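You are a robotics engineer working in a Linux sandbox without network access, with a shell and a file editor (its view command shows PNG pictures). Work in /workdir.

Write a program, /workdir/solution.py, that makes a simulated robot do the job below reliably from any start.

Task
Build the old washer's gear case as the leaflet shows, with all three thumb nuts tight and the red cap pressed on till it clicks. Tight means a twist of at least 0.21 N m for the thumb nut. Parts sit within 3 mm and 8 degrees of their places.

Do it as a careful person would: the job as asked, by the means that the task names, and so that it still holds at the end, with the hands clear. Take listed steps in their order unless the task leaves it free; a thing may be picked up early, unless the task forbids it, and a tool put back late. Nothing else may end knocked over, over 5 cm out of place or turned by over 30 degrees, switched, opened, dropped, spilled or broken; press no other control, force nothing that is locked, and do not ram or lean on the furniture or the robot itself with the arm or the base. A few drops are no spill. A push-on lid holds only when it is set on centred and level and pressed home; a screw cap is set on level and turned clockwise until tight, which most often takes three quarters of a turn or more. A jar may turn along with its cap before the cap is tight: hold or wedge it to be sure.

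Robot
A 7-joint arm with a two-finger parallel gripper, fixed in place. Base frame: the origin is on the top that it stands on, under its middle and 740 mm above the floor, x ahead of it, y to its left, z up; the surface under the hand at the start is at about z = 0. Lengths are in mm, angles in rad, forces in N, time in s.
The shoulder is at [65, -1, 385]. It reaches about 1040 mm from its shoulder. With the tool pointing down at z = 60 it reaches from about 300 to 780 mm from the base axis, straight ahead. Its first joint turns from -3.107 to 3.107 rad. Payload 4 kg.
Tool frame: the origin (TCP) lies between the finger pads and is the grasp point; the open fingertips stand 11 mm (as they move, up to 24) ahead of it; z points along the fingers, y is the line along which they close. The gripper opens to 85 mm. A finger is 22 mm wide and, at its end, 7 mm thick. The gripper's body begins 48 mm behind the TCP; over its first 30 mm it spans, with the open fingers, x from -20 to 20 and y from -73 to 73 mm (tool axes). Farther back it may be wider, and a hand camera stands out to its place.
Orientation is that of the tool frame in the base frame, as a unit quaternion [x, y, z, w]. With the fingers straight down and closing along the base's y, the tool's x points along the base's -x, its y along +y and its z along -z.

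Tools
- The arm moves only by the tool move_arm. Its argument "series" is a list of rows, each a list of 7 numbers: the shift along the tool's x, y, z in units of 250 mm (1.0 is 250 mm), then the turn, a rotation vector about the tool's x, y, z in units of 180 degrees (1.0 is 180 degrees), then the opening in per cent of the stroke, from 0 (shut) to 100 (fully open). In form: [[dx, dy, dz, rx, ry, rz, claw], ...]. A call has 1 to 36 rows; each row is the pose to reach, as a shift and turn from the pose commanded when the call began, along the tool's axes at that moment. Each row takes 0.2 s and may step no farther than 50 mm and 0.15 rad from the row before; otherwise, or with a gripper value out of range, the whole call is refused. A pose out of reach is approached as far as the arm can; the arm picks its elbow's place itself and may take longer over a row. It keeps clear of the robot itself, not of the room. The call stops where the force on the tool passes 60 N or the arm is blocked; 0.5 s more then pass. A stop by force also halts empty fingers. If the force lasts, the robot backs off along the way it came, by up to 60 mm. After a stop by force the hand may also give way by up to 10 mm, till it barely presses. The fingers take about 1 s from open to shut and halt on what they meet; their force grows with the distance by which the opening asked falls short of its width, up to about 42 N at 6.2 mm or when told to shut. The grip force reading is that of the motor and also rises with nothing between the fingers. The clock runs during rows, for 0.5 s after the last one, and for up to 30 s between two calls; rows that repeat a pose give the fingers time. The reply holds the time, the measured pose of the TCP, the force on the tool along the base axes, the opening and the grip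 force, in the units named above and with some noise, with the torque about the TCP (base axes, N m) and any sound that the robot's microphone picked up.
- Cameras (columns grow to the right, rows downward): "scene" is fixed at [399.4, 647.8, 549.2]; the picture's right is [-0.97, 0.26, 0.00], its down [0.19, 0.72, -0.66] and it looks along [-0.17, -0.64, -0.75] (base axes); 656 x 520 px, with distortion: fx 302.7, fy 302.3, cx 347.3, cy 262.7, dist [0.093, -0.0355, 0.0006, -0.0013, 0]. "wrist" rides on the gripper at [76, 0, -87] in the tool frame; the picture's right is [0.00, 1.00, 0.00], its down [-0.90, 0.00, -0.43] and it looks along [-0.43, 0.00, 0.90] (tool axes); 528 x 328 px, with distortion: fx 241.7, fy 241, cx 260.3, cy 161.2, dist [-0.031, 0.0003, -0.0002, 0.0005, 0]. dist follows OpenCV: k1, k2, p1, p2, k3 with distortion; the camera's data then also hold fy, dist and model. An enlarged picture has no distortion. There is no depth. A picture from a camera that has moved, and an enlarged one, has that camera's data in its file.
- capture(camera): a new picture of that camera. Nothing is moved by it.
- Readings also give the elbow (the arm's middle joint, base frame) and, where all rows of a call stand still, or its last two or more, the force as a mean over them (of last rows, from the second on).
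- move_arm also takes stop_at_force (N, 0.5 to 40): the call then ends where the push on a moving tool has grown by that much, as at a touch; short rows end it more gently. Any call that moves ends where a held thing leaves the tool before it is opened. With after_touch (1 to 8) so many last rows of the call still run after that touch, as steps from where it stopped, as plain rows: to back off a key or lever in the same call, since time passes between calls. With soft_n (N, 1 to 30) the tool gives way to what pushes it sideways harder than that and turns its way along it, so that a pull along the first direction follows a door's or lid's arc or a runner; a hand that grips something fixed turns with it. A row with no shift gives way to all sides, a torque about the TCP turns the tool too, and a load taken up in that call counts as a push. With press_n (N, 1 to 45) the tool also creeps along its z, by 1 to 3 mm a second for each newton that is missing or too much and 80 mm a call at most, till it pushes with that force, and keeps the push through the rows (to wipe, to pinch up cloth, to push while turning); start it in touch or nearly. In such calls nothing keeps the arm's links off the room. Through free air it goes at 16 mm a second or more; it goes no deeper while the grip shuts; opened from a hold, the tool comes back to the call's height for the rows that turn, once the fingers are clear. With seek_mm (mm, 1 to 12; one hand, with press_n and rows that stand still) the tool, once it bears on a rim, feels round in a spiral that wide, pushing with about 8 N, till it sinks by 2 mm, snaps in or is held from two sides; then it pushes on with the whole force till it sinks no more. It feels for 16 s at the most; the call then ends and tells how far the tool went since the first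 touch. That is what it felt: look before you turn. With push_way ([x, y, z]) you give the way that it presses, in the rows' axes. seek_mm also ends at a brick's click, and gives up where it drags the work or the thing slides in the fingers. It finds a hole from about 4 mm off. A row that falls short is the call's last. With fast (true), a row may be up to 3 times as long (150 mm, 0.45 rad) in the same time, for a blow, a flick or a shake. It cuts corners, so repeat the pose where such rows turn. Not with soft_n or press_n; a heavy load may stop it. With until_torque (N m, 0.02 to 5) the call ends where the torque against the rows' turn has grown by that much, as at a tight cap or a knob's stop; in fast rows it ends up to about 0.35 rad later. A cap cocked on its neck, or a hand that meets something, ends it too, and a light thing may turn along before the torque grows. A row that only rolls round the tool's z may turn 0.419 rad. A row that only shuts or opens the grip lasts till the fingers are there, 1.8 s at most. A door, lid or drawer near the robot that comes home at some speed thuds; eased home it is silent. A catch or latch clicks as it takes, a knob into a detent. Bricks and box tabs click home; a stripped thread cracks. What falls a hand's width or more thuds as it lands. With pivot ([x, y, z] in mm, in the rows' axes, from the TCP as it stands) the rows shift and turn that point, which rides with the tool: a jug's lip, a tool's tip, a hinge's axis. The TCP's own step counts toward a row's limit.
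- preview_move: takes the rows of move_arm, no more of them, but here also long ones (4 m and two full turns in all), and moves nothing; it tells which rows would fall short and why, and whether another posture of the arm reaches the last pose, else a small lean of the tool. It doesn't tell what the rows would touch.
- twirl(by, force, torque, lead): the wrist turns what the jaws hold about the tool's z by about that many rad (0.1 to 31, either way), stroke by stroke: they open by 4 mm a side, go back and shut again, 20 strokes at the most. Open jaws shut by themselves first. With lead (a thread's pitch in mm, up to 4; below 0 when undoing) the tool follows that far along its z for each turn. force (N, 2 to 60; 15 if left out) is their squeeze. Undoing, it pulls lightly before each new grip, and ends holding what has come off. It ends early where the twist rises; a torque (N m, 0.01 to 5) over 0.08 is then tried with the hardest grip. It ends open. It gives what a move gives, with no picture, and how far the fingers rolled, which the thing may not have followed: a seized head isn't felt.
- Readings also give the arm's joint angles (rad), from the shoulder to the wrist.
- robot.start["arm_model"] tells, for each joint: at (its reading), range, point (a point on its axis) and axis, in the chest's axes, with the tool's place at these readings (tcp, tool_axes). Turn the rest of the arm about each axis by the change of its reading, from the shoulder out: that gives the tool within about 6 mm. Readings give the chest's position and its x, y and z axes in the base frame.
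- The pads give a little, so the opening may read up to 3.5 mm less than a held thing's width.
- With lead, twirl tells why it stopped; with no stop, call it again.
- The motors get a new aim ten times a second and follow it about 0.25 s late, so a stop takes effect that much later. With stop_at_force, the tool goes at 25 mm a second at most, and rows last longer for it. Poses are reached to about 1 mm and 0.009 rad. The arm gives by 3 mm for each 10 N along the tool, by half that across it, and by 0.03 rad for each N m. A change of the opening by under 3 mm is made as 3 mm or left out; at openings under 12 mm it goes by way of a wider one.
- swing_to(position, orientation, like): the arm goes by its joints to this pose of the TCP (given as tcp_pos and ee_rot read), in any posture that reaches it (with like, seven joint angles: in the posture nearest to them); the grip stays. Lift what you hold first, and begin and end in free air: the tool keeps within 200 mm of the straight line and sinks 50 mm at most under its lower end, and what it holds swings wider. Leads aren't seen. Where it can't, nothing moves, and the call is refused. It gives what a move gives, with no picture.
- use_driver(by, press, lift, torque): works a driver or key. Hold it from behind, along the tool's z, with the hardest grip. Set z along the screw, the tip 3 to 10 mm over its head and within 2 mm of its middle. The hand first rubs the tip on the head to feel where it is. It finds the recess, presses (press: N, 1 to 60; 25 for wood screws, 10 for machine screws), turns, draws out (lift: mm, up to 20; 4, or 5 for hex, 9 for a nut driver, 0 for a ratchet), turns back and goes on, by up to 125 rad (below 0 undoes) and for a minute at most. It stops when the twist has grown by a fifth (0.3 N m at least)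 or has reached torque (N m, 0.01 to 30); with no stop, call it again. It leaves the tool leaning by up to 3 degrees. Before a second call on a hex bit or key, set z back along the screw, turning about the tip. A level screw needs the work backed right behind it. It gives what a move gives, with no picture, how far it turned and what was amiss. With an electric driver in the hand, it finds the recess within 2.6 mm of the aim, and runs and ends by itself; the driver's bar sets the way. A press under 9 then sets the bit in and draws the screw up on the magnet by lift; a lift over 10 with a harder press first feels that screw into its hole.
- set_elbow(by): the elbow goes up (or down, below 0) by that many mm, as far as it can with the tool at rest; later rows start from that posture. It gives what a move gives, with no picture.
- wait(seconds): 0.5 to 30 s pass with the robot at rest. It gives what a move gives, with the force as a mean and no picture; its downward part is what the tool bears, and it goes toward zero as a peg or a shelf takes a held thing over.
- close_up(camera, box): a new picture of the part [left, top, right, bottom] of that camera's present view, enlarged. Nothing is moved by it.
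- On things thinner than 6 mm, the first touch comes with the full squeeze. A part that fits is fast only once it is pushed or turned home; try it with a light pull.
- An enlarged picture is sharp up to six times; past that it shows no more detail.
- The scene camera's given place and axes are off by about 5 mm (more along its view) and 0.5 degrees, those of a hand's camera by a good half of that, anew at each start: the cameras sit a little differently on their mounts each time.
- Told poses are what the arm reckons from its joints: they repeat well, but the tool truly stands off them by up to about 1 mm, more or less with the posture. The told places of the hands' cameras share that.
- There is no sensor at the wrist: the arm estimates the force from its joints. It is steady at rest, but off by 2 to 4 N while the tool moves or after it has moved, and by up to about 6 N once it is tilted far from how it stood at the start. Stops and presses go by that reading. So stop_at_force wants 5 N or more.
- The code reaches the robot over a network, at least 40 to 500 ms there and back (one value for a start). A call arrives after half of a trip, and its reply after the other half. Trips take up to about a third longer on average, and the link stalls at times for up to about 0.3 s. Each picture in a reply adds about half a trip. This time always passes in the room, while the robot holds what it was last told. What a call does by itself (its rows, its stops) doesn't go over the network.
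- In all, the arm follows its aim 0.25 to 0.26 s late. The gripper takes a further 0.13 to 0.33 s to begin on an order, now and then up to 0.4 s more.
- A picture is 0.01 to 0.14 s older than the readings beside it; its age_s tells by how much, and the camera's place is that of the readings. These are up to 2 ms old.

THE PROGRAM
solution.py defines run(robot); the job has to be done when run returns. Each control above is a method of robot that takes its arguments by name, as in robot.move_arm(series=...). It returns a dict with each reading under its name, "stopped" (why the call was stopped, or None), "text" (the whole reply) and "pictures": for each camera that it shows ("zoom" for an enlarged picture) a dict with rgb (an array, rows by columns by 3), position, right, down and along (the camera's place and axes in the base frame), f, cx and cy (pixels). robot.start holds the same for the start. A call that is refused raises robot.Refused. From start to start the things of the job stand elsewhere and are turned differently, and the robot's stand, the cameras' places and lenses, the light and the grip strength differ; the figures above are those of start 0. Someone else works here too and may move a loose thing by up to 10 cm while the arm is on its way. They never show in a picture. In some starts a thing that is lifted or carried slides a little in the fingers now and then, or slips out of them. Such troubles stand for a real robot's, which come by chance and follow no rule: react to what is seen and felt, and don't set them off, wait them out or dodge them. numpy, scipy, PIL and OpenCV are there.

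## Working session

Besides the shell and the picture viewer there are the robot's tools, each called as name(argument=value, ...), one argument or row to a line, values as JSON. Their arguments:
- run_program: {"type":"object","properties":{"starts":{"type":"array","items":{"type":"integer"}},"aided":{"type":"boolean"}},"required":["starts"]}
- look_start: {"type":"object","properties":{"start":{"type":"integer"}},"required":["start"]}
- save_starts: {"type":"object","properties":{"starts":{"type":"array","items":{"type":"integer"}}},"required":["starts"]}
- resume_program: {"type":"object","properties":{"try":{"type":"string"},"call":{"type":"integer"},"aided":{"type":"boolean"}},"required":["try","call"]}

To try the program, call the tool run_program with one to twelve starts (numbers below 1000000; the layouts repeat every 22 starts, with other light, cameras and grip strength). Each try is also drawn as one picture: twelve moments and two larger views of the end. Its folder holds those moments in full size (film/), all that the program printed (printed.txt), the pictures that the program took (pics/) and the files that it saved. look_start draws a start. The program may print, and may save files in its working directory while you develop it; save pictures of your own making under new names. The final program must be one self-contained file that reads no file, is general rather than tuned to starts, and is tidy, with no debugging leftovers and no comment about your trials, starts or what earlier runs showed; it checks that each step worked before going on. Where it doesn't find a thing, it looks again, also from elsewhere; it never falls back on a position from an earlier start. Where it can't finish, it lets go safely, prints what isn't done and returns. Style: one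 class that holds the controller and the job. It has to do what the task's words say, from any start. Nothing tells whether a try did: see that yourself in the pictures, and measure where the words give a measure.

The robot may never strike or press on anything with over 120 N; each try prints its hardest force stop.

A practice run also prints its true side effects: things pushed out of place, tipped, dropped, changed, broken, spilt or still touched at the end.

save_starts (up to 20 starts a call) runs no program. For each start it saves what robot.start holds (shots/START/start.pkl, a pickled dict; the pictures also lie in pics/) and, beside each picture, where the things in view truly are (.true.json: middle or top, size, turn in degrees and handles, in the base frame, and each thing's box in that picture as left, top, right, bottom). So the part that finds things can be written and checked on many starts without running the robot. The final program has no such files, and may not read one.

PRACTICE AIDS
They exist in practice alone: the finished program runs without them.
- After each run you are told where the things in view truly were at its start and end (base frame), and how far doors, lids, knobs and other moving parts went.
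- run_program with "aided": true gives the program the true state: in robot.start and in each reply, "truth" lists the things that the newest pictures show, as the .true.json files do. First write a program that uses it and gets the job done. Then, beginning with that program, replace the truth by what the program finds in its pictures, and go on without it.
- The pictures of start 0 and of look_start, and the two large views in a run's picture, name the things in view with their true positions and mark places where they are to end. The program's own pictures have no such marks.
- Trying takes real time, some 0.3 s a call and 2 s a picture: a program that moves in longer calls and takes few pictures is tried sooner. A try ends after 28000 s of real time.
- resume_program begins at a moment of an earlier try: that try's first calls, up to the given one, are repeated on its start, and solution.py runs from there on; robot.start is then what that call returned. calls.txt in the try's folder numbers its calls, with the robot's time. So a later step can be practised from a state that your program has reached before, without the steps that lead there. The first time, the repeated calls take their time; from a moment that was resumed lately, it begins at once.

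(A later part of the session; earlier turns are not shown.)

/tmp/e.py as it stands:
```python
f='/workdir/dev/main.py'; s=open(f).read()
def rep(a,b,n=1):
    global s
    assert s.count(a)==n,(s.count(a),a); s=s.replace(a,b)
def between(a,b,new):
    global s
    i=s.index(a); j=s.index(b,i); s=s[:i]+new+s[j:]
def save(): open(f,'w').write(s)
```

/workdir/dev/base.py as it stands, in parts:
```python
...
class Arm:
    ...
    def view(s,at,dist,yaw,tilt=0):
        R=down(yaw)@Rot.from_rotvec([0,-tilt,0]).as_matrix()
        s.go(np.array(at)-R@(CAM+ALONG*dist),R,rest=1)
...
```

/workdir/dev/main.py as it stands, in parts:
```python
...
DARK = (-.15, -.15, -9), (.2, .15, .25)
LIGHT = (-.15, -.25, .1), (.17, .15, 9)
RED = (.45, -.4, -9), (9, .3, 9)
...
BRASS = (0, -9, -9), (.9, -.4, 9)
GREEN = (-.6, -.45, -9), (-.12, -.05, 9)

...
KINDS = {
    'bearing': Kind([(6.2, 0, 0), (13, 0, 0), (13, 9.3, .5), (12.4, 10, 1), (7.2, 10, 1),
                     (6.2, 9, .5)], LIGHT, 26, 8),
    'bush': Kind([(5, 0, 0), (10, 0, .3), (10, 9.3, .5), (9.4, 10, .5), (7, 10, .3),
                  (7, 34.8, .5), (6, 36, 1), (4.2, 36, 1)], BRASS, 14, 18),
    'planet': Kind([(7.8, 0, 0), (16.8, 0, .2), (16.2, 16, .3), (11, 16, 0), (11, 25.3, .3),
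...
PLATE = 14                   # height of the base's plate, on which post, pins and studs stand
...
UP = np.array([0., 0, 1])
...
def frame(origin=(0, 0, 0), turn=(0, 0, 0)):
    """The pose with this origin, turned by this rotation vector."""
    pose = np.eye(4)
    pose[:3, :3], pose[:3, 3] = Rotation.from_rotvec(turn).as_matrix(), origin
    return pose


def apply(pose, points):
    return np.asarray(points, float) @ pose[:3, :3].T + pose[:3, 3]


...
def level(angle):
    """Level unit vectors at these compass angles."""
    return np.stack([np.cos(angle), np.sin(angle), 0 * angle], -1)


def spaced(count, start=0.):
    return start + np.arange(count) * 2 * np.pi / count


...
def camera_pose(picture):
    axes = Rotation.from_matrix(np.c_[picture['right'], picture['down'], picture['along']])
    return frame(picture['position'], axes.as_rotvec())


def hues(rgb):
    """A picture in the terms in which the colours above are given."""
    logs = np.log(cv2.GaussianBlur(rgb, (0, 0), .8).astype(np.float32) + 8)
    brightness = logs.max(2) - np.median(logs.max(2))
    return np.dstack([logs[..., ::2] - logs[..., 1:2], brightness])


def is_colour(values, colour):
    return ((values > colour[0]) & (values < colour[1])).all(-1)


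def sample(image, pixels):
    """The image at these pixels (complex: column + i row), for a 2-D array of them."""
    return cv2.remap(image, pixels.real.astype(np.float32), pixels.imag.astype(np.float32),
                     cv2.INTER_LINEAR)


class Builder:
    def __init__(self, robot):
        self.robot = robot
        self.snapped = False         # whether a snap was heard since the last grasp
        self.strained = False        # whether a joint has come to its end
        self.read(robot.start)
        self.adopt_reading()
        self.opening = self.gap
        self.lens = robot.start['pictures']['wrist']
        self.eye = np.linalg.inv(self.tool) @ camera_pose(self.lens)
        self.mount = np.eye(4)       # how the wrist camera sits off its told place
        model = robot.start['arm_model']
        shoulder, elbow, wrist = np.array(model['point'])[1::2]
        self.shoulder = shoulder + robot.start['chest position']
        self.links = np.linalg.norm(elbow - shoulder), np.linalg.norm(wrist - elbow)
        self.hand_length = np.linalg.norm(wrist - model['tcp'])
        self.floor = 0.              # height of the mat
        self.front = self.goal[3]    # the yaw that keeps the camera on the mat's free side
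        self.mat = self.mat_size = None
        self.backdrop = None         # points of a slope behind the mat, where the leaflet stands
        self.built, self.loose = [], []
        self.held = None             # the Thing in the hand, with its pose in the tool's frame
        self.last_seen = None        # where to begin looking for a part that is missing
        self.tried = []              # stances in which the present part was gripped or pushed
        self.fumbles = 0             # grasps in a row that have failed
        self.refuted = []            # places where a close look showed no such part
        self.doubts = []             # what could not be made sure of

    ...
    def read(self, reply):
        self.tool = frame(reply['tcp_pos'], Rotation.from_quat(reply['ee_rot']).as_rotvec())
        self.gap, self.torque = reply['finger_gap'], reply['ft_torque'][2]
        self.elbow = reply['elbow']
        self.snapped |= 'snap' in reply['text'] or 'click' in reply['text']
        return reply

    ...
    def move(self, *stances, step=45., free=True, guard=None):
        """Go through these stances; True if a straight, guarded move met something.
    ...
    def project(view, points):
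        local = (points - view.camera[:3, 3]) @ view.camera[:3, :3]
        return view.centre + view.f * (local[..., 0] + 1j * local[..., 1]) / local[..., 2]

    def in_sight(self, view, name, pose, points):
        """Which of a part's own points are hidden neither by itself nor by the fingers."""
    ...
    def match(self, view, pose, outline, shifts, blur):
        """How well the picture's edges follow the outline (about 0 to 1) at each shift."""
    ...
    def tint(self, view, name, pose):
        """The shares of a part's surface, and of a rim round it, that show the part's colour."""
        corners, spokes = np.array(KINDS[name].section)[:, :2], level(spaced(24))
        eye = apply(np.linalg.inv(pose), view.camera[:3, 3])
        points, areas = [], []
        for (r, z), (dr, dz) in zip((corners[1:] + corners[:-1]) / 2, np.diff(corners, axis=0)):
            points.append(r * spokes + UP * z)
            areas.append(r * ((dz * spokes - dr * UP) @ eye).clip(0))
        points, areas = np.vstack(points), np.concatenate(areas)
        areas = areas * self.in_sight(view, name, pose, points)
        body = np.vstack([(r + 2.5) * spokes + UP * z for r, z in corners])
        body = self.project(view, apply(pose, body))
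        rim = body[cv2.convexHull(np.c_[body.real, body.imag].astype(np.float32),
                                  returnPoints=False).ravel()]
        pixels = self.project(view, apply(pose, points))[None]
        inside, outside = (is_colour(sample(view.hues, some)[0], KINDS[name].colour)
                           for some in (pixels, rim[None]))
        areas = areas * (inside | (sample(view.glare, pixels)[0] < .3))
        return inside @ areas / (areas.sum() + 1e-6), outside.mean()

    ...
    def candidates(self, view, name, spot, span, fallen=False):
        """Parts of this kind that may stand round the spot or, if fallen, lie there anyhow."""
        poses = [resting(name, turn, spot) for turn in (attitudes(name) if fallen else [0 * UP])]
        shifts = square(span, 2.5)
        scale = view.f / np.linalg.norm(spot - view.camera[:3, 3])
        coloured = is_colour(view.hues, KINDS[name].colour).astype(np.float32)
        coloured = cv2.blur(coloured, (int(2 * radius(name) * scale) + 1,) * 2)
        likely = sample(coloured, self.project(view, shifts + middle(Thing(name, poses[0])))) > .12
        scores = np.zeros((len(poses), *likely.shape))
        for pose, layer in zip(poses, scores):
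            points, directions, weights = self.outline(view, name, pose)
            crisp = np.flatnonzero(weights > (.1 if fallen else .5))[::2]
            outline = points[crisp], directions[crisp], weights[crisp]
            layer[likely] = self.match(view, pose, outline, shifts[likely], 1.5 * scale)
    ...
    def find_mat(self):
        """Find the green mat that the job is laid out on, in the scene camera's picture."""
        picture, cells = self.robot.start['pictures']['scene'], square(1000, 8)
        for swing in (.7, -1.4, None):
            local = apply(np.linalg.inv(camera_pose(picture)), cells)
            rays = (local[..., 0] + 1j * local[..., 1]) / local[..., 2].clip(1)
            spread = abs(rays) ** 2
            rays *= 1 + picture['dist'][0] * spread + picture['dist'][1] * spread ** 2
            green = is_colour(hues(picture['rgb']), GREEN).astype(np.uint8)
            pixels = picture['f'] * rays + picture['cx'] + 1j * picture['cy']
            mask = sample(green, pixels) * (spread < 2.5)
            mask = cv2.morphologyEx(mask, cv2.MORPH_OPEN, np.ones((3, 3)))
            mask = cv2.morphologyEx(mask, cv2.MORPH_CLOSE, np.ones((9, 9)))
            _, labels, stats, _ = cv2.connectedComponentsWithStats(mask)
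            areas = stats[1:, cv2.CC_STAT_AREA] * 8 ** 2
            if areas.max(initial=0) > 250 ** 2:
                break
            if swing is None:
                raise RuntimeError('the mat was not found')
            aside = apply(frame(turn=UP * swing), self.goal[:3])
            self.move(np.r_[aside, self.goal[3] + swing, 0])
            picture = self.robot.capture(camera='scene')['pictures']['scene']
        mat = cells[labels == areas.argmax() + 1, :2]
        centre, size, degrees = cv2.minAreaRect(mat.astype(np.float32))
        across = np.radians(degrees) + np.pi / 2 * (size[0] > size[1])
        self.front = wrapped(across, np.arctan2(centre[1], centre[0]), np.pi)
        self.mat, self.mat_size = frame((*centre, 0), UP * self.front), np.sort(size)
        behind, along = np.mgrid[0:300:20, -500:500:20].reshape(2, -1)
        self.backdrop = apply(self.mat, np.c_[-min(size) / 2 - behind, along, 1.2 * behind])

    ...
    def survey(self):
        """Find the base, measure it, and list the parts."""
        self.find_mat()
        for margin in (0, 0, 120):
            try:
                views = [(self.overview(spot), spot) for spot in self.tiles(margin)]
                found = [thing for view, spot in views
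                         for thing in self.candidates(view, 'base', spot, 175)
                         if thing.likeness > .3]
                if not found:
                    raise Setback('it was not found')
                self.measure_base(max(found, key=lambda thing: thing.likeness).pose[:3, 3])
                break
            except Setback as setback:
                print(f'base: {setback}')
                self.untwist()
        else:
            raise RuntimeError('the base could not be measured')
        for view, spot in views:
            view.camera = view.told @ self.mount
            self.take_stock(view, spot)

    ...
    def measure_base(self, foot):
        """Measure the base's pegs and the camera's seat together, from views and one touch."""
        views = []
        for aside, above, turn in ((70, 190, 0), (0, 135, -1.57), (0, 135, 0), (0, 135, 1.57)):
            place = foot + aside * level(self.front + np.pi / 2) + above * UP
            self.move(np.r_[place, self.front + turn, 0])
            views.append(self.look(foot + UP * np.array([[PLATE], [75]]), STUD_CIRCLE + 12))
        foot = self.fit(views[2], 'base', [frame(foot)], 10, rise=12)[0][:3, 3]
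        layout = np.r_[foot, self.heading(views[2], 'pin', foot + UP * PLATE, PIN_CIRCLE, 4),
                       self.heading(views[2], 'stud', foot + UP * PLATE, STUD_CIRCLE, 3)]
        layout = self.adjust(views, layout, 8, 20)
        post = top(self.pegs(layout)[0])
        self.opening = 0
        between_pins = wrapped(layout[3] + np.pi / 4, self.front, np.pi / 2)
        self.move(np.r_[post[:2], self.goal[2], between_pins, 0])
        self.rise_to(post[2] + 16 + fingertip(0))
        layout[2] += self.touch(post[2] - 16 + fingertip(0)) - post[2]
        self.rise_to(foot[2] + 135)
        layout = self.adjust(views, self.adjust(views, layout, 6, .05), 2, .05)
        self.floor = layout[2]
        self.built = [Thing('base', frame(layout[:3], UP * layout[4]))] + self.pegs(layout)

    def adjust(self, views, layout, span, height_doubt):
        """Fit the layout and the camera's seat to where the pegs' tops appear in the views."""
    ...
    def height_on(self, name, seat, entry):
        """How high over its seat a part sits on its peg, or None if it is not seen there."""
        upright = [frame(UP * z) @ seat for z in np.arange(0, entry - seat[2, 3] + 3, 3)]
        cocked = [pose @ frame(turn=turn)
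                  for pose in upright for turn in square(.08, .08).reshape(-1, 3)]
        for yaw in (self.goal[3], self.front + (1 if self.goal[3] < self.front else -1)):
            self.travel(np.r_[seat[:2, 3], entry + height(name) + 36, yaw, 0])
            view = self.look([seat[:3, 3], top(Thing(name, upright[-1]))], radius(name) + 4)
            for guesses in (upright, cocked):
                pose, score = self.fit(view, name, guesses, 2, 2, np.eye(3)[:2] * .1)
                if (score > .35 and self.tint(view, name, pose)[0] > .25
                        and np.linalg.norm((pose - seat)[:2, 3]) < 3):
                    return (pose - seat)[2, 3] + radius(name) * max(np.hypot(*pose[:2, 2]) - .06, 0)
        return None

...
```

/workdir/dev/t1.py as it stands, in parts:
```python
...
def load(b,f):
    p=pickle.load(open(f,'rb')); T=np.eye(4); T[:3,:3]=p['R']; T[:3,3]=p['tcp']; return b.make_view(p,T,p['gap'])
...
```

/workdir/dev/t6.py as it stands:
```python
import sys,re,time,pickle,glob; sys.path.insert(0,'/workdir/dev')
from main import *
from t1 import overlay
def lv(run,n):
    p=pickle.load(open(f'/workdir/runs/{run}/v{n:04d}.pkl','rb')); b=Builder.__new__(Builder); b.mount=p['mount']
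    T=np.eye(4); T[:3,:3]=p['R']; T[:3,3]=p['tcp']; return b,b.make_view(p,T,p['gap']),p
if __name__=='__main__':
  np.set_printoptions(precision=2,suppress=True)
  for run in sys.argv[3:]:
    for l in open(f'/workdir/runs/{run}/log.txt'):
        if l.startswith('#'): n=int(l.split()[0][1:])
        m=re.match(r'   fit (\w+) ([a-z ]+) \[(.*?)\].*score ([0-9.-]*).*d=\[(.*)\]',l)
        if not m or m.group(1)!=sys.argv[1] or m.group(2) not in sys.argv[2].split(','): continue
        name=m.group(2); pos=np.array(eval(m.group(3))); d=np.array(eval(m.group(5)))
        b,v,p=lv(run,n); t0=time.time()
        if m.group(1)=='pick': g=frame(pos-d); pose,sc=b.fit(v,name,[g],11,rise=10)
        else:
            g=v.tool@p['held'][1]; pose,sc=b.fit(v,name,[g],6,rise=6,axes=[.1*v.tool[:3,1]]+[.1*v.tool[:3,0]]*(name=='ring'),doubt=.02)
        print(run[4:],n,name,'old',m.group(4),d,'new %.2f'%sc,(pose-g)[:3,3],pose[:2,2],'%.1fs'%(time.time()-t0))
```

```bash
cd /workdir && cat > dev/t14.py <<'E'
# hue statistics of fitted parts in live views
import sys; sys.path.insert(0,'/workdir/dev')
from t6 import *
np.set_printoptions(precision=2,suppress=True,linewidth=200)
def vals(b,v,name,pose):
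    corners, spokes = np.array(KINDS[name].section)[:, :2], level(spaced(24))
    eye = apply(np.linalg.inv(pose), v.camera[:3, 3]); points, areas = [], []
    for (r, z), (dr, dz) in zip((corners[1:] + corners[:-1]) / 2, np.diff(corners, axis=0)):
        points.append(r * spokes + UP * z); areas.append(r * ((dz * spokes - dr * UP) @ eye).clip(0))
    points, areas = np.vstack(points), np.concatenate(areas); areas = areas * b.in_sight(v, name, pose, points)
    h=sample(v.hues,b.project(v,apply(pose,points))[None])[0]
    def q(x,p): o=np.argsort(x); return x[o][np.searchsorted(np.cumsum(areas[o]),p*areas.sum())]
    return np.array([[q(h[:,k],p) for p in (.2,.5,.8)] for k in range(3)])
def cases(run,pat):
    for l in open(f'/workdir/runs/{run}/log.txt'):
        if l.startswith('#'): n=int(l.split()[0][1:])
        m=re.match(r'   fit (\w+) ([a-z ]+) \[(.*?)\].*score ([0-9.-]*) tint \[([0-9.]*)',l)
        if m and re.fullmatch(pat,m[1]+':'+m[2]) and float(m[4])>.35: yield n,m[1],m[2],np.array(eval(m[3])),float(m[5])
if __name__=='__main__':
  for run in [r.split('/')[-1] for p in sys.argv[2:] for r in sorted(glob.glob(f'/workdir/runs/{p}'))]:
    seen=set()
    for n,who,name,pos,t in cases(run,sys.argv[1]):
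        if (who,name) in seen and t>.5: continue
        seen.add((who,name)); b,v,p=lv(run,n); x=vals(b,v,name,frame(pos)); print(run,n,who,name,t,x[0],x[1],x[2])
E
python dev/t14.py 'measure_base:base' '0[12][0579]_start*' | sort -t t -k3 | awk '!s[substr($1,5)]++'; python dev/t14.py '(recognise|height_on):(planet|bearing|sun|ring)' 020_start1[456]
```

```text
015_start0 14 measure_base base 1.0 [-0.04 -0.04 -0.03] [0.04 0.04 0.05] [-0.2  -0.02  0.1 ]
019_start1 14 measure_base base 1.0 [-0.03 -0.02 -0.02] [0.01 0.01 0.02] [-0.17 -0.02  0.05]
017_start10 14 measure_base base 1.0 [-0.04 -0.04 -0.03] [0.01 0.02 0.02] [-0.21 -0.07  0.11]
017_start12 14 measure_base base 1.0 [-0.04 -0.03 -0.03] [0.02 0.03 0.03] [-0.14 -0.03  0.03]
020_start14 14 measure_base base 1.0 [0.08 0.09 0.09] [-0.06 -0.05 -0.04] [-0.26 -0.07  0.11]
020_start15 14 measure_base base 1.0 [-0.    0.    0.01] [0.   0.01 0.01] [-0.19 -0.04  0.07]
020_start16 14 measure_base base 1.0 [-0.02 -0.02 -0.01] [-0.01 -0.01 -0.  ] [-0.12 -0.01  0.08]
020_start2 14 measure_base base 1.0 [-0.07 -0.07 -0.07] [0.05 0.06 0.06] [-0.12 -0.04  0.07]
015_start3 14 measure_base base 1.0 [-0.05 -0.04 -0.03] [0.02 0.03 0.04] [-0.14  0.03  0.09]
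019_start4 14 measure_base base 1.0 [-0.01 -0.01  0.  ] [-0.01  0.    0.  ] [-0.15 -0.05  0.06]
015_start6 14 measure_base base 1.0 [-0.03 -0.02 -0.01] [0.03 0.04 0.05] [-0.3  -0.12  0.04]
017_start7 14 measure_base base 1.0 [-0.03 -0.02 -0.01] [-0.05 -0.04 -0.03] [-0.26 -0.1   0.05]
017_start8 14 measure_base base 1.0 [-0.06 -0.05 -0.04] [0.06 0.07 0.08] [-0.27 -0.14  0.06]
017_start9 15 measure_base base 1.0 [-0.04 -0.04 -0.03] [-0.02 -0.02 -0.01] [-0.14 -0.    0.13]
020_start14 21 recognise bearing 0.77 [0.11 0.11 0.16] [-0.16 -0.07 -0.07] [0.41 1.04 1.1 ]
020_start14 36 height_on bearing 0.73 [0.1  0.11 0.17] [-0.15 -0.08 -0.07] [0.25 0.63 0.93]
020_start14 132 recognise planet 0.66 [0.   0.05 0.17] [-0.29 -0.2  -0.  ] [-0.03  0.38  0.38]
020_start14 147 height_on planet 0.66 [0.14 0.16 0.18] [-0.27 -0.2  -0.19] [0.37 0.64 0.76]
020_start14 204 height_on planet 0.33 [0.17 0.18 0.19] [-0.26 -0.24 -0.22] [0.34 0.53 0.66]
020_start14 217 height_on planet 0.42 [0.16 0.17 0.18] [-0.25 -0.22 -0.2 ] [0.05 0.59 0.75]
020_start14 234 height_on planet 0.39 [0.16 0.18 0.19] [-0.26 -0.24 -0.21] [0.31 0.6  0.72]
020_start14 246 height_on planet 0.44 [0.15 0.17 0.19] [-0.25 -0.22 -0.19] [0.17 0.61 0.79]
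020_start14 248 recognise sun 0.55 [-0.02  0.08  0.13] [-0.21 -0.14 -0.07] [-0.15  0.33  0.7 ]
020_start14 264 height_on sun 0.75 [0.   0.11 0.15] [-0.16 -0.1  -0.03] [0.3  0.51 0.73]
020_start14 322 recognise ring 0.59 [0.03 0.09 0.12] [-0.2  -0.1  -0.06] [-0.41 -0.27 -0.04]
020_start14 337 height_on ring 0.99 [0.11 0.11 0.13] [-0.1  -0.07 -0.06] [-0.47 -0.32  0.07]
020_start15 21 recognise bearing 0.87 [0.03 0.03 0.05] [-0.09 -0.01 -0.01] [0.22 0.81 0.9 ]
020_start15 36 height_on bearing 0.86 [0.03 0.03 0.06] [-0.06 -0.01 -0.01] [0.1  0.75 0.82]
020_start15 129 recognise planet 0.74 [0.04 0.06 0.07] [-0.21 -0.14 -0.1 ] [-0.08  0.51  0.64]
020_start15 146 height_on planet 0.83 [0.06 0.06 0.07] [-0.17 -0.12 -0.12] [0.14 0.53 0.69]
020_start15 216 recognise sun 0.87 [-0.11  0.01  0.04] [-0.12 -0.04 -0.01] [-0.    0.51  0.88]
020_start15 231 height_on sun 1.0 [0.   0.03 0.05] [-0.08 -0.02 -0.  ] [0.23 0.55 0.68]
020_start15 288 recognise ring 0.99 [-0.08  0.03  0.04] [-0.13 -0.03 -0.01] [-0.4  -0.3  -0.05]
020_start15 303 height_on ring 1.0 [0.01 0.03 0.04] [-0.02 -0.    0.  ] [-0.55 -0.23 -0.14]
020_start16 21 recognise bearing 0.77 [0.   0.01 0.08] [-0.19 -0.03 -0.  ] [0.03 0.69 0.82]
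020_start16 36 height_on bearing 0.8 [0.   0.01 0.08] [-0.12 -0.04 -0.02] [0.13 0.48 0.73]
020_start16 59 height_on bearing 0.27 [0.02 0.03 0.05] [-0.1  -0.07 -0.06] [-0.07  0.04  0.21]
020_start16 129 recognise planet 0.62 [0.   0.08 0.1 ] [-0.29 -0.2  -0.01] [-0.02  0.53  0.64]
020_start16 145 height_on planet 0.68 [0.01 0.07 0.1 ] [-0.25 -0.18 -0.06] [-0.04  0.57  0.82]
020_start16 212 recognise sun 0.76 [-0.12 -0.01  0.01] [-0.16 -0.08 -0.03] [-0.13  0.43  0.76]
020_start16 245 height_on sun 0.83 [0.01 0.03 0.06] [-0.15 -0.08 -0.03] [0.17 0.43 0.61]
020_start16 302 height_on bearing 0.5 [0.03 0.04 0.07] [-0.16 -0.11 -0.07] [-0.08  0.12  0.31]
020_start16 304 recognise ring 0.52 [-0.01  0.01  0.03] [-0.17 -0.08 -0.02] [-0.3  -0.16  0.18]
020_start16 319 height_on ring 1.0 [0.01 0.02 0.03] [-0.08 -0.04 -0.03] [-0.56 -0.34 -0.15]
```

```bash
cd /workdir && cat > /tmp/m2.py <<'E'
import re,glob,sys,collections,numpy as np
D=collections.defaultdict(lambda:([],[]))
for f in sorted(sum([glob.glob(f'/workdir/runs/{p}_start*/log.txt') for p in sys.argv[1:]],[])):
    run=f.split('/')[-2]; cur=[]
    for l in open(f):
        m=re.match(r'   fit height_on ([a-z ]+) \[.*score (-?[0-9.]+) tint \[([0-9.]+), ([0-9.]+)\]',l)
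        if m: cur.append((float(m[2]),float(m[3]),run[1:3]+'/'+run[9:],m[1]))
        if l.startswith('  -> height_on') and cur:
            if 'None' in l: D[cur[0][3]][1].append(max(cur))
            else: D[cur[0][3]][0].append(cur[-1])
            cur=[]
for k,(a,b) in D.items(): print(k,'\n  present',len(a),[x[:3] for x in sorted(a)[:4]],'\n  absent',len(b),[x[:3] for x in sorted(b)[::-1][:4]])
E
python /tmp/m2.py 014 015 016 017 019 020; ls shots | tr '\n' ' '
```

```text
bearing 
  present 78 [(0.46, 0.84, '20/16'), (0.5, 0.5, '20/16'), (0.54, 0.69, '15/0'), (0.54, 0.85, '20/15')] 
  absent 14 [(0.29, 0.73, '15/1'), (0.13, 0.4, '15/1'), (0.13, 0.35, '15/1'), (0.13, 0.31, '15/1')]
bush 
  present 66 [(0.71, 0.56, '17/8'), (0.73, 0.78, '20/16'), (0.73, 0.79, '19/4'), (0.75, 0.81, '20/14')] 
  absent 30 [(0.18, 0.0, '17/8'), (0.18, 0.0, '15/1'), (0.17, 0.0, '17/8'), (0.17, 0.0, '17/8')]
planet 
  present 54 [(0.39, 0.66, '20/14'), (0.4, 0.39, '20/14'), (0.4, 0.72, '19/0'), (0.4, 0.77, '15/0')] 
  absent 1 [(0.34, 0.7, '15/2')]
sun 
  present 15 [(0.38, 1.0, '20/15'), (0.39, 0.75, '20/14'), (0.39, 1.0, '20/8'), (0.4, 1.0, '15/1')] 
  absent 24 [(0.23, 0.93, '20/2'), (0.22, 1.0, '19/2'), (0.21, 1.0, '19/2'), (0.21, 1.0, '19/2')]
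ring 
  present 13 [(0.52, 1.0, '20/16'), (0.63, 1.0, '15/0'), (0.65, 1.0, '16/0'), (0.65, 1.0, '17/0')] 
  absent 0 []
cover 
  present 13 [(0.55, 1.0, '20/16'), (0.6, 1.0, '15/4'), (0.61, 1.0, '15/0'), (0.62, 1.0, '17/0')] 
  absent 1 [(0.18, 0.46, '20/14')]
nut 
  present 69 [(0.39, 0.98, '16/3'), (0.42, 0.99, '16/0'), (0.48, 0.83, '16/0'), (0.5, 0.86, '15/3')] 
  absent 7 [(0.66, 0.94, '16/4'), (0.56, 0.96, '16/3'), (0.32, 0.92, '16/0'), (0.17, 0.43, '17/2')]
seal 
  present 13 [(0.62, 0.57, '20/14'), (0.63, 0.91, '20/16'), (0.63, 0.93, '20/16'), (0.64, 0.83, '15/0')] 
  absent 0 []
pulley 
  present 6 [(0.66, 1.0, '20/14'), (0.73, 0.98, '20/16'), (0.75, 1.0, '15/0'), (0.75, 1.0, '15/4')] 
  absent 0 []
cap 
  present 22 [(0.72, 0.97, '20/14'), (0.75, 0.96, '19/3'), (0.75, 0.96, '20/14'), (0.76, 0.95, '19/2')] 
  absent 14 [(0.08, 0.0, '19/3'), (0.07, 0.0, '20/1'), (0.06, 0.0, '19/2'), (0.05, 0.0, '20/2')]
0 1 10 12 14 15 16 17 18 19 2 3 4 6 7 8 9 
```

save_starts(
  starts=[2200,2201,2202,2203,2204,2206,2207,2208,2209,2210,2212,2214,2215,2216,2217,2218,2219,2222,2223,2224],
)

```text
shots/2200: start.pkl, pics/000_scene.true.json, pics/000_wrist.true.json
shots/2201: start.pkl, pics/000_scene.true.json, pics/000_wrist.true.json
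shots/2202: start.pkl, pics/000_scene.true.json, pics/000_wrist.true.json
shots/2203: start.pkl, pics/000_scene.true.json, pics/000_wrist.true.json
shots/2204: start.pkl, pics/000_scene.true.json, pics/000_wrist.true.json
shots/2206: start.pkl, pics/000_scene.true.json, pics/000_wrist.true.json
shots/2207: start.pkl, pics/000_scene.true.json, pics/000_wrist.true.json
shots/2208: start.pkl, pics/000_scene.true.json, pics/000_wrist.true.json
shots/2209: start.pkl, pics/000_scene.true.json, pics/000_wrist.true.json
shots/2210: start.pkl, pics/000_scene.true.json, pics/000_wrist.true.json
shots/2212: start.pkl, pics/000_scene.true.json, pics/000_wrist.true.json
shots/2214: start.pkl, pics/000_scene.true.json, pics/000_wrist.true.json
shots/2215: start.pkl, pics/000_scene.true.json, pics/000_wrist.true.json
shots/2216: start.pkl, pics/000_scene.true.json, pics/000_wrist.true.json
shots/2217: start.pkl, pics/000_scene.true.json, pics/000_wrist.true.json
shots/2218: start.pkl, pics/000_scene.true.json, pics/000_wrist.true.json
shots/2219: start.pkl, pics/000_scene.true.json, pics/000_wrist.true.json
shots/2222: start.pkl, pics/000_scene.true.json, pics/000_wrist.true.json
shots/2223: start.pkl, pics/000_scene.true.json, pics/000_wrist.true.json
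shots/2224: start.pkl, pics/000_scene.true.json, pics/000_wrist.true.json
```

save_starts(
  starts=[4400,4401,4402,4403,4404,4406,4407,4408,4409,4410,4412,4414,4415,4416,4417,4418,4419,4422,4423,4424],
)

```text
shots/4400: start.pkl, pics/000_scene.true.json, pics/000_wrist.true.json
shots/4401: start.pkl, pics/000_scene.true.json, pics/000_wrist.true.json
shots/4402: start.pkl, pics/000_scene.true.json, pics/000_wrist.true.json
shots/4403: start.pkl, pics/000_scene.true.json, pics/000_wrist.true.json
shots/4404: start.pkl, pics/000_scene.true.json, pics/000_wrist.true.json
shots/4406: start.pkl, pics/000_scene.true.json, pics/000_wrist.true.json
shots/4407: start.pkl, pics/000_scene.true.json, pics/000_wrist.true.json
shots/4408: start.pkl, pics/000_scene.true.json, pics/000_wrist.true.json
shots/4409: start.pkl, pics/000_scene.true.json, pics/000_wrist.true.json
shots/4410: start.pkl, pics/000_scene.true.json, pics/000_wrist.true.json
shots/4412: start.pkl, pics/000_scene.true.json, pics/000_wrist.true.json
shots/4414: start.pkl, pics/000_scene.true.json, pics/000_wrist.true.json
shots/4415: start.pkl, pics/000_scene.true.json, pics/000_wrist.true.json
shots/4416: start.pkl, pics/000_scene.true.json, pics/000_wrist.true.json
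shots/4417: start.pkl, pics/000_scene.true.json, pics/000_wrist.true.json
shots/4418: start.pkl, pics/000_scene.true.json, pics/000_wrist.true.json
shots/4419: start.pkl, pics/000_scene.true.json, pics/000_wrist.true.json
shots/4422: start.pkl, pics/000_scene.true.json, pics/000_wrist.true.json
shots/4423: start.pkl, pics/000_scene.true.json, pics/000_wrist.true.json
shots/4424: start.pkl, pics/000_scene.true.json, pics/000_wrist.true.json
```

```bash
cd /workdir && cat dev/t1.py | head -30; python - <<'E'
import json,pickle
t=json.load(open('/workdir/shots/2200/pics/000_wrist.true.json')); t=t['things'] if isinstance(t,dict) else t
for x in t: print(x['name'],x['centre'],x.get('box'))
E
python - <<'E'
import pickle,glob,cv2,numpy as np
ims=[]
for d in sorted(glob.glob('/workdir/shots/[24][24]??')):
    s=pickle.load(open(d+'/start.pkl','rb')); im=cv2.resize(s['pictures']['wrist']['rgb'][:,:,::-1],None,fx=.42,fy=.42,interpolation=cv2.INTER_AREA); cv2.putText(im,d[-4:],(3,14),0,.5,(0,0,255),1); ims.append(im)
cv2.imwrite('/tmp/a.png',np.vstack([np.hstack(ims[k:k+8]) for k in range(0,40,8)]))
E
```

```text
import sys,time,pickle; sys.path.insert(0,'/workdir/dev')
from main import *
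TR={'bearing':[(478,472),(528,472)],'bush':[(485+55*k,415) for k in range(4)],'planet':[(29+62*k,465) for k in range(4)],'sun':[(485,340)],'ring':[(615,298)],'cover':[(160,315)],'nut':[(585+50*k,472) for k in range(3)],'seal':[(25,270)],'pulley':[(28,345)],'cap':[(490,265)],'base':[(350,345)]}
cals=pickle.load(open('/workdir/dev/cals.pk','rb'))
def load(b,f):
    p=pickle.load(open(f,'rb')); T=np.eye(4); T[:3,:3]=p['R']; T[:3,3]=p['tcp']; return b.make_view(p,T,p['gap'])
if __name__=='__main__':
  b=Builder.__new__(Builder); b.mount=np.eye(4); good={n:[] for n in TR}; bad={n:[] for n in TR}; t0=time.time()
  for s in cals:
    for k,x in enumerate((110,350,590)):
        v=load(b,f'/workdir/runs/010_start{s}/sv{k}.pkl')
        for n in TR:
            for sc,p in b.candidates(v,n,np.array([x,380,8.]),170,6 if radius(n)<20 else 2):
                d=min(np.linalg.norm(p[:2,3]-q) for q in TR[n]); (good if d<6 else bad if d>radius(n)+8 else {n:[]})[n].append((round(float(sc*(1+np.subtract(*b.tint(v,n,p)))/2),2),round(float(sc),2),*np.round(b.tint(v,n,p),2).tolist(),*p[:2,3].round().astype(int).tolist()))
  print(time.time()-t0)
  for n in TR: print(n,len(good[n]),len(TR[n])*12,sorted(good[n])[:3],'med',np.median([g[0] for g in good[n]]),'\n     BAD',sorted(bad[n])[::-1][:3])
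def overlay(b,v,rgb,n,p,k=2,text=''):
    im=cv2.resize(rgb[:,:,::-1],None,fx=k,fy=k,interpolation=cv2.INTER_CUBIC); P,_,w=b.outline(v,n,p)
    for u,ww in zip(b.project(v,apply(p,P)),w): cv2.circle(im,(int((u.real+.5)*k*16-8),int((u.imag+.5)*k*16-8)),16,(0,0,255) if ww==1 else (255,0,255),-1,cv2.LINE_AA,4)
    cv2.putText(im,text,(4,im.shape[0]-8),0,.3*k+.1,(0,255,255),1); return im
thrust bearing [478.0, 472.0, 20.0] [257, 269, 268, 280]
thrust bearing [528.0, 472.0, 20.0] [257, 283, 268, 294]
flanged bush [485.0, 415.0, 26.0] [234, 269, 243, 287]
planet gear [215.0, 465.0, 21.0] [250, 164, 268, 184]
flanged bush [540.0, 415.0, 26.0] [235, 284, 244, 302]
planet gear [153.0, 465.0, 21.0] [249, 132, 269, 153]
flanged bush [595.0, 415.0, 26.0] [236, 299, 245, 312]
planet gear [91.0, 465.0, 21.0] [248, 96, 270, 119]
flanged bush [650.0, 415.0, 26.0] None
planet gear [29.0, 465.0, 21.0] [247, 55, 270, 80]
sun gear shaft [485.0, 340.0, 51.0] [197, 268, 214, 307]
ring gear [615.0, 298.0, 27.0] [170, 291, 219, 332]
gear case cover [160.0, 303.0, 19.0] [128, 103, 208, 182]
shaft seal [25.0, 270.0, 20.0] [118, 55, 141, 76]
belt pulley [28.0, 345.0, 16.0] [160, 46, 200, 86]
thumb nut [585.0, 472.0, 16.0] [257, 296, 268, 308]
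```

View /tmp/a.png

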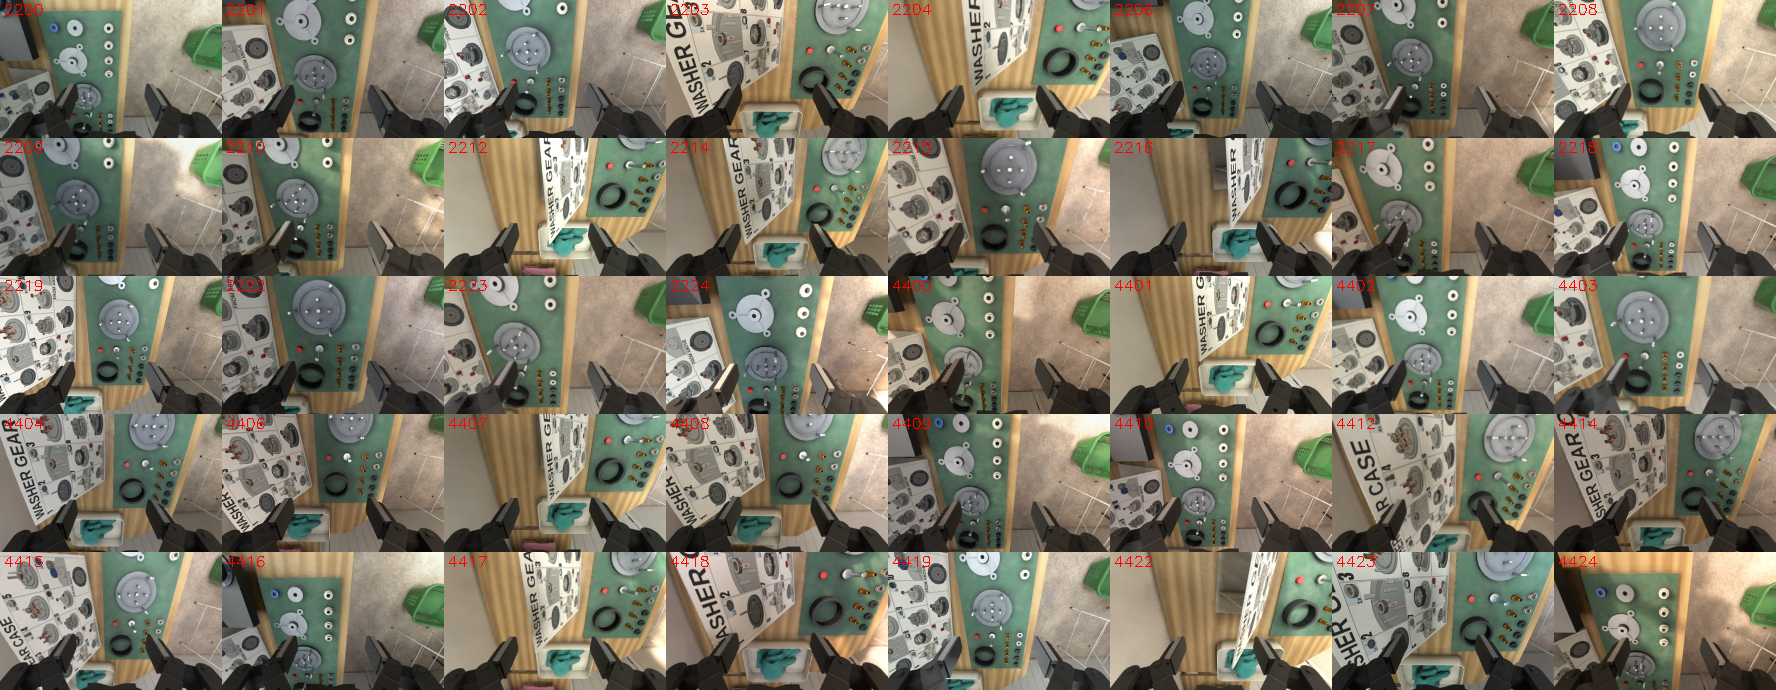

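```bash
cd /workdir && cat > dev/t15.py <<'E'
import sys,json; sys.path.insert(0,'/workdir/dev')
from t6 import *
np.set_printoptions(precision=2,suppress=True,linewidth=200)
for d in sorted(glob.glob('/workdir/shots/[24][24]??')):
    s=pickle.load(open(d+'/start.pkl','rb')); s.setdefault('text',''); b=Builder(SimpleNamespace(start=s)); b.find_mat()
    t=json.load(open(d+'/pics/000_scene.true.json')); t=t['things'] if isinstance(t,dict) else t
    t+=(lambda u:u['things'] if isinstance(u,dict) else u)(json.load(open(d+'/pics/000_wrist.true.json')))
    leaf=[x for x in t if 'leaflet' in x['name']]
    out=[]
    for cam in ('scene','wrist'):
        p=s['pictures'][cam]; h=hues(p['rgb']); C=camera_pose(p)
        def at(P):
            l=apply(np.linalg.inv(C),P); r=(l[:,0]+1j*l[:,1])/l[:,2]; r=r*(1+p['dist'][0]*abs(r)**2+p['dist'][1]*abs(r)**4); u=p['f']*r+p['cx']+1j*p['cy']
            ok=(u.real>0)&(u.real<h.shape[1]-1)&(u.imag>0)&(u.imag<h.shape[0]-1); return sample(h,u[None])[0][ok]
        m=at(np.array([(x,y,8.) for x in range(20,700,10) for y in range(245,490,10)])); m=m[m[:,0]<-.02]
        out.append(np.median(m,0)[:2])
        if cam=='scene': out.append(np.percentile(m[:,:2],75,axis=0))
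        g=at(np.array([350,345,22.])+np.vstack([r*level(spaced(40)) for r in (20,45,72)])); out.append(np.median(g,0)[:2] if len(g)>60 else '-')
    print(d[-4:],np.round(s['tcp_pos']).astype(int),'mat',b.mat[:2,3].round(),b.mat_size.round(),round(b.front,2),*out,leaf and (leaf[0]['centre'],leaf[0]['size']))
E
python dev/t15.py
```

```text
2200 [ 79 470 315] mat [364. 352.] [304. 776.] 1.57 [-0.22 -0.15] [-0.13 -0.1 ] [-0.04  0.01] [-0.25 -0.13] [-0.1   0.02] []
2201 [230 407 276] mat [360. 348.] [296. 768.] 1.57 [-0.24 -0.11] [-0.09  0.  ] [-0.07  0.06] [-0.22 -0.14] [-0.04  0.03] []
2202 [326 434 294] mat [344. 356.] [296. 768.] 1.57 [-0.24 -0.11] [-0.09 -0.01] [-0.06  0.06] [-0.25 -0.12] [-0.07  0.06] []
2203 [461 144 292] mat [348. 356.] [296. 760.] 1.57 [-0.21 -0.19] [-0.17 -0.17] [-0.01 -0.01] [-0.19 -0.2 ] [ 0.   -0.02] []
2204 [541  59 300] mat [352. 356.] [296. 768.] 1.57 [-0.24 -0.15] [-0.09 -0.03] [-0.07  0.02] [-0.22 -0.18] - []
2206 [232 397 357] mat [364. 356.] [296. 760.] 1.57 [-0.21 -0.17] [-0.18 -0.15] [-0.02  0.01] [-0.26 -0.14] [-0.09  0.04] []
2207 [288 461 317] mat [360. 355.] [302. 771.] 1.59 [-0.21 -0.16] [-0.1  -0.09] [-0.03  0.01] [-0.21 -0.17] [-0.02  0.  ] []
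2208 [405 354 292] mat [348. 356.] [296. 760.] 1.57 [-0.21 -0.16] [-0.15 -0.13] [-0.03  0.  ] [-0.22 -0.17] [-0.04 -0.  ] []
2209 [277 468 289] mat [348. 364.] [296. 760.] 1.57 [-0.23 -0.11] [-0.1  -0.04] [ 0.01 -0.05] [-0.25 -0.1 ] [-0.08  0.08] []
2210 [273 477 303] mat [352. 356.] [296. 768.] 1.57 [-0.2  -0.15] [-0.16 -0.12] [ 0.05 -0.09] [-0.21 -0.15] [-0.04  0.01] []
2212 [542  47 348] mat [352. 356.] [296. 752.] 1.57 [-0.22 -0.19] [-0.09 -0.1 ] [-0.04 -0.01] [-0.23 -0.18] - []
2214 [451  89 348] mat [348. 352.] [288. 744.] 1.57 [-0.22 -0.15] [-0.07 -0.03] [-0.04  0.02] [-0.2  -0.21] [-0.01 -0.02] []
2215 [397 311 251] mat [364. 356.] [296. 760.] 1.57 [-0.21 -0.11] [-0.1  -0.04] [-0.03  0.06] [-0.2  -0.17] [0.   0.02] []
2216 [553   9 322] mat [352. 356.] [296. 752.] 1.57 [-0.23 -0.11] [-0.1  -0.04] [-0.05  0.04] [-0.23 -0.12] - []
2217 [205 503 270] mat [352. 352.] [288. 736.] 1.57 [-0.21 -0.16] [-0.07 -0.05] [-0.04  0.  ] [-0.16 -0.23] [ 0.05 -0.05] []
2218 [138 427 329] mat [348. 344.] [297. 763.] 1.58 [-0.2  -0.17] [-0.18 -0.16] [-0.01  0.  ] [-0.2  -0.17] [-0.01  0.01] []
2219 [335 306 350] mat [336. 348.] [296. 768.] 1.57 [-0.22 -0.15] [-0.15 -0.11] [-0.04  0.03] [-0.23 -0.12] [-0.06  0.05] []
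2222 [388 381 262] mat [352. 360.] [288. 752.] 1.57 [-0.21 -0.12] [-0.13 -0.08] [-0.04  0.06] [-0.22 -0.12] [-0.05  0.06] []
2223 [269 472 256] mat [356. 356.] [296. 760.] 1.57 [-0.23 -0.15] [-0.1  -0.06] [-0.03 -0.01] [-0.21 -0.18] [-0.01 -0.  ] []
2224 [184 377 256] mat [352. 348.] [296. 752.] 1.57 [-0.25 -0.09] [-0.13 -0.04] [ 0.02 -0.03] [-0.22 -0.1 ] [-0.07  0.08] []
4400 [159 494 291] mat [356. 356.] [280. 744.] 1.57 [-0.16 -0.23] [-0.14 -0.22] [ 0.04 -0.05] [-0.18 -0.23] [ 0.03 -0.04] []
4401 [538  81 350] mat [352. 348.] [296. 752.] 1.57 [-0.21 -0.19] [-0.11 -0.11] [-0.04 -0.01] [-0.22 -0.2 ] - []
4402 [167 428 305] mat [348. 348.] [296. 760.] 1.57 [-0.21 -0.17] [-0.14 -0.13] [-0.02  0.  ] [-0.21 -0.16] [-0.04  0.01] []
4403 [357 409 251] mat [344. 356.] [296. 752.] 1.57 [-0.21 -0.14] [-0.09 -0.05] [-0.04  0.03] [-0.22 -0.16] [-0.03  0.01] []
4404 [455 194 341] mat [356. 360.] [288. 744.] 1.57 [-0.23 -0.11] [-0.13 -0.05] [-0.05  0.05] [-0.23 -0.1 ] [-0.06  0.06] []
4406 [473 271 358] mat [348. 356.] [296. 760.] 1.57 [-0.26 -0.08] [-0.1   0.03] [-0.09  0.09] [-0.2  -0.13] [-0.03  0.04] []
4407 [541  50 354] mat [348. 368.] [288. 744.] 1.57 [-0.22 -0.15] [-0.08 -0.03] [-0.06  0.03] [-0.24 -0.16] - []
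4408 [485 238 325] mat [356. 352.] [288. 760.] 1.57 [-0.2  -0.14] [-0.17 -0.13] [-0.01  0.03] [-0.2  -0.16] - []
4409 [142 463 321] mat [352. 360.] [288. 752.] 1.57 [-0.2  -0.18] [-0.17 -0.15] [0.   0.01] [-0.21 -0.14] [-0.02  0.03] []
4410 [117 445 341] mat [352. 352.] [288. 752.] 1.57 [-0.17 -0.16] [-0.14 -0.14] [0.02 0.01] [-0.18 -0.16] [0.01 0.02] []
4412 [418 126 287] mat [360. 360.] [288. 752.] 1.57 [-0.17 -0.2 ] [-0.15 -0.18] [ 0.02 -0.02] [-0.2  -0.21] [-0.   -0.02] []
4414 [418 156 320] mat [352. 364.] [296. 768.] 1.57 [-0.2  -0.19] [-0.17 -0.17] [-0. -0.] [-0.2  -0.17] [-0.01  0.01] []
4415 [344 242 346] mat [352. 360.] [288. 752.] 1.57 [-0.21 -0.16] [-0.11 -0.08] [-0.03  0.01] [-0.21 -0.13] [-0.03  0.05] []
4416 [ 31 476 300] mat [360. 353.] [294. 754.] 1.58 [-0.21 -0.13] [-0.17 -0.1 ] [-0.02  0.04] [-0.24 -0.11] [-0.08  0.05] []
4417 [496  62 350] mat [364. 352.] [288. 760.] 1.57 [-0.2  -0.16] [-0.16 -0.14] [-0.01  0.03] [-0.21 -0.18] - []
4418 [551 112 283] mat [348. 356.] [296. 760.] 1.57 [-0.22 -0.11] [-0.18 -0.07] [-0.01  0.03] [-0.2  -0.12] - []
4419 [279 366 339] mat [348. 352.] [288. 760.] 1.57 [-0.21 -0.15] [-0.15 -0.11] [-0.03  0.02] [-0.24 -0.13] [-0.06  0.04] []
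4422 [544 -12 297] mat [356. 368.] [288. 760.] 1.57 [-0.21 -0.22] [-0.17 -0.19] [-0.02 -0.04] [-0.21 -0.18] - []
4423 [484 165 264] mat [344. 356.] [296. 752.] 1.57 [-0.17 -0.17] [-0.14 -0.15] [0.01 0.  ] [-0.24 -0.13] - []
4424 [ 45 465 252] mat [346. 357.] [294. 761.] 1.59 [-0.21 -0.21] [-0.18 -0.2 ] [-0.01 -0.03] [-0.17 -0.23] [ 0.03 -0.04] []
```

```bash
cd /workdir && python - <<'E'
exec(open('/tmp/e.py').read())
rep("LIGHT = (-.15, -.25, .1), (.17, .15, 9)","LIGHT = (-.14, -.3, .1), (.2, .15, 9)")
rep("GREEN = (-.6, -.45, -9), (-.12, -.05, 9)","GREEN = (-.6, -.45, -9), (-.06, -.01, 9)")
rep('''            green = is_colour(hues(picture['rgb']), GREEN).astype(np.uint8)
''','''            colours = hues(picture['rgb'])
            green = is_colour(colours, GREEN) & (colours[..., :2].sum(2) < -.21)
''')
rep("mask = sample(green, pixels) * (spread < 2.5)","mask = sample(green.astype(np.uint8), pixels) * (spread < 2.5)")
rep('''        self.mount = np.eye(4)       # how the wrist camera sits off its told place
''','''        self.mount = np.eye(4)       # how the wrist camera sits off its told place
        self.cast = np.zeros(3)      # the hue in which it shows grey
''')
rep("inside, outside = (is_colour(sample(view.hues, some)[0], KINDS[name].colour)","inside, outside = (is_colour(sample(view.hues, some)[0] - self.cast, KINDS[name].colour)")
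rep("coloured = is_colour(view.hues, KINDS[name].colour).astype(np.float32)","coloured = is_colour(view.hues - self.cast, KINDS[name].colour).astype(np.float32)")
rep('''        layout = self.adjust(views, layout, 8, 20)
''','''        layout = self.adjust(views, layout, 8, 20)
        grey = self.project(views[2], foot + UP * PLATE + 47 * level(spaced(40)))
        self.cast[:2] = np.median(sample(views[2].hues, grey[None])[0, :, :2], axis=0)
''')
rep('''        self.find_mat()
        for margin in (0, 0, 120):
''','''        self.find_mat()
        high = self.backdrop[:, 2].max() + 25
        self.move(np.r_[self.goal[:2], high, self.goal[3:]],
                  np.r_[self.mat[:2, 3], high, self.front, 0])
        for margin in (0, 0, 120):
''')
rep('''                if (score > .35 and self.tint(view, name, pose)[0] > .25
                        and np.linalg.norm((pose - seat)[:2, 3]) < 3):
''','''                needed = .3 if self.tint(view, name, pose)[0] > .25 else .5
                if score > needed and np.linalg.norm((pose - seat)[:2, 3]) < 4:
''')
save()
t=open('/workdir/dev/t6.py').read()
t=t.replace("b.mount=p['mount']\n","b.mount=p['mount']; b.cast=cast_of(run)\n").replace("def lv(run,n):","""_C={}
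def cast_of(run):
    if run not in _C:
        _C[run]=np.zeros(3)
        for l in open(f'/workdir/runs/{run}/log.txt'):
            if l.startswith('#'): n=int(l.split()[0][1:])
            m=re.match(r'   fit measure_base base \\[(.*?)\\]',l)
            if m:
                b,v,p=lv(run,n-2); g=b.project(v,np.array(eval(m[1]))+UP*PLATE+47*level(spaced(40))); _C[run]=np.r_[np.median(sample(v.hues,g[None])[0,:,:2],0),0]; break
    return _C[run]
def lv(run,n):""")
open('/workdir/dev/t6.py','w').write(t)
E
python dev/t15.py | awk '{print $1,$6,$7,$8,$9,$10,$11}' | cut -c1-50 | paste - - - ; timeout 560 python dev/t11.py
```

```text
2200 mat [364. 352.] [304. 776.] 1.57	2201 [360. 348.] [296. 768.] 1.57 [-0.24	2202 [344. 356.] [296. 768.] 1.57 [-0.24
2203 [348. 356.] [296. 760.] 1.57 [-0.21	2204 [352. 356.] [296. 768.] 1.57 [-0.24	2206 [364. 356.] [296. 760.] 1.57 [-0.21
2207 [360. 352.] [304. 768.] 1.57 [-0.21	2208 [348. 356.] [296. 760.] 1.57 [-0.21	2209 [348. 364.] [296. 760.] 1.57 [-0.23
2210 [352. 356.] [296. 768.] 1.57 [-0.2	2212 [352. 356.] [296. 752.] 1.57 [-0.22	2214 [352. 352.] [288. 752.] 1.57 [-0.22
2215 [364. 356.] [296. 760.] 1.57 [-0.21	2216 [356. 356.] [296. 760.] 1.57 [-0.23	2217 [348. 352.] [288. 744.] 1.57 [-0.21
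2218 [350. 344.] [298. 769.] 1.58 [-0.2	2219 [336. 344.] [304. 768.] 1.57 [-0.22	2222 [348. 364.] [296. 760.] 1.57 [-0.21
2223 [356. 356.] [296. 760.] 1.57 [-0.23	2224 [348. 348.] [296. 760.] 1.57 [-0.25	4400 [356. 352.] [288. 744.] 1.57 [-0.16
4401 [352. 348.] [296. 752.] 1.57 [-0.21	4402 [348. 348.] [296. 760.] 1.57 [-0.21	4403 [344. 356.] [296. 752.] 1.57 [-0.21
4404 [356. 356.] [296. 744.] 1.57 [-0.23	4406 [352. 356.] [296. 768.] 1.57 [-0.26	4407 [348. 371.] [294. 748.] 1.59 [-0.22
4408 [356. 352.] [288. 760.] 1.57 [-0.2	4409 [352. 360.] [288. 752.] 1.57 [-0.2	4410 [352. 348.] [296. 752.] 1.57 [-0.17
4412 [356. 364.] [296. 760.] 1.57 [-0.17	4414 [352. 364.] [296. 768.] 1.57 [-0.2	4415 [352. 360.] [288. 752.] 1.57 [-0.21
4416 mat [360. 353.] [297. 756.] 1.58	4417 [364. 348.] [296. 760.] 1.57 [-0.2	4418 [348. 352.] [304. 760.] 1.57 [-0.22
4419 [348. 348.] [296. 760.] 1.57 [-0.21	4422 [356. 364.] [296. 760.] 1.57 [-0.21	4423 [344. 356.] [296. 752.] 1.57 [-0.17
4424 mat [348. 356.] [296. 760.] 1.57		
95.76103639602661
bearing [(0.57, 'start16', 1), (0.61, 'start9', 1), (0.62, 'start10', 1)] med 0.69 
     BAD [(0.2, '015_start6', 787, 218), (0.18, '019_start3', 790, 221), (0.16, '019_start4', 767, 224)]
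bush [(0.48, 'start12', 2), (0.48, 'start2', 2), (0.49, 'start2', 1)] med 0.68 
     BAD [(0.0, '019_start3', 783, 289)]
planet [(0.31, 'start14', 1), (0.38, 'start9', 1), (0.39, 'start9', 2)] med 0.5 
     BAD [(0.18, '015_start1', 781, 231), (0.17, '020_start8', 781, 231), (0.16, '015_start6', 778, 228)]
sun [(0.51, 'start16', 0), (0.52, 'start2', 0), (0.53, 'start7', 0)] med 0.56 
     BAD [(0.11, '019_start8', 501, 466), (0.11, '017_start8', 501, 466), (0.07, '015_start0', 433, 398)]
ring [(0.52, 'start16', 0), (0.54, 'start12', 0), (0.56, 'start0', 0)] med 0.61 
     BAD []
cover [(0.45, 'start16', 0), (0.47, 'start0', 0), (0.47, 'start0', 0)] med 0.5 
     BAD []
nut [(0.56, 'start16', 2), (0.61, 'start16', 0), (0.62, 'start16', 1)] med 0.81 
     BAD [(0.08, '015_start6', 520, 314)]
seal [(0.76, 'start0', 0), (0.76, 'start12', 0), (0.77, 'start10', 0)] med 0.8 
     BAD []
pulley [(0.68, 'start10', 0), (0.76, 'start0', 0), (0.76, 'start0', 0)] med 0.79 
     BAD [(0.13, '020_start14', 773, 246), (0.12, '020_start15', 773, 247), (0.12, '015_start1', 775, 247)]
cap [(0.64, 'start16', 0), (0.66, 'start0', 0), (0.68, 'start4', 0)] med 0.71 
     BAD []
```

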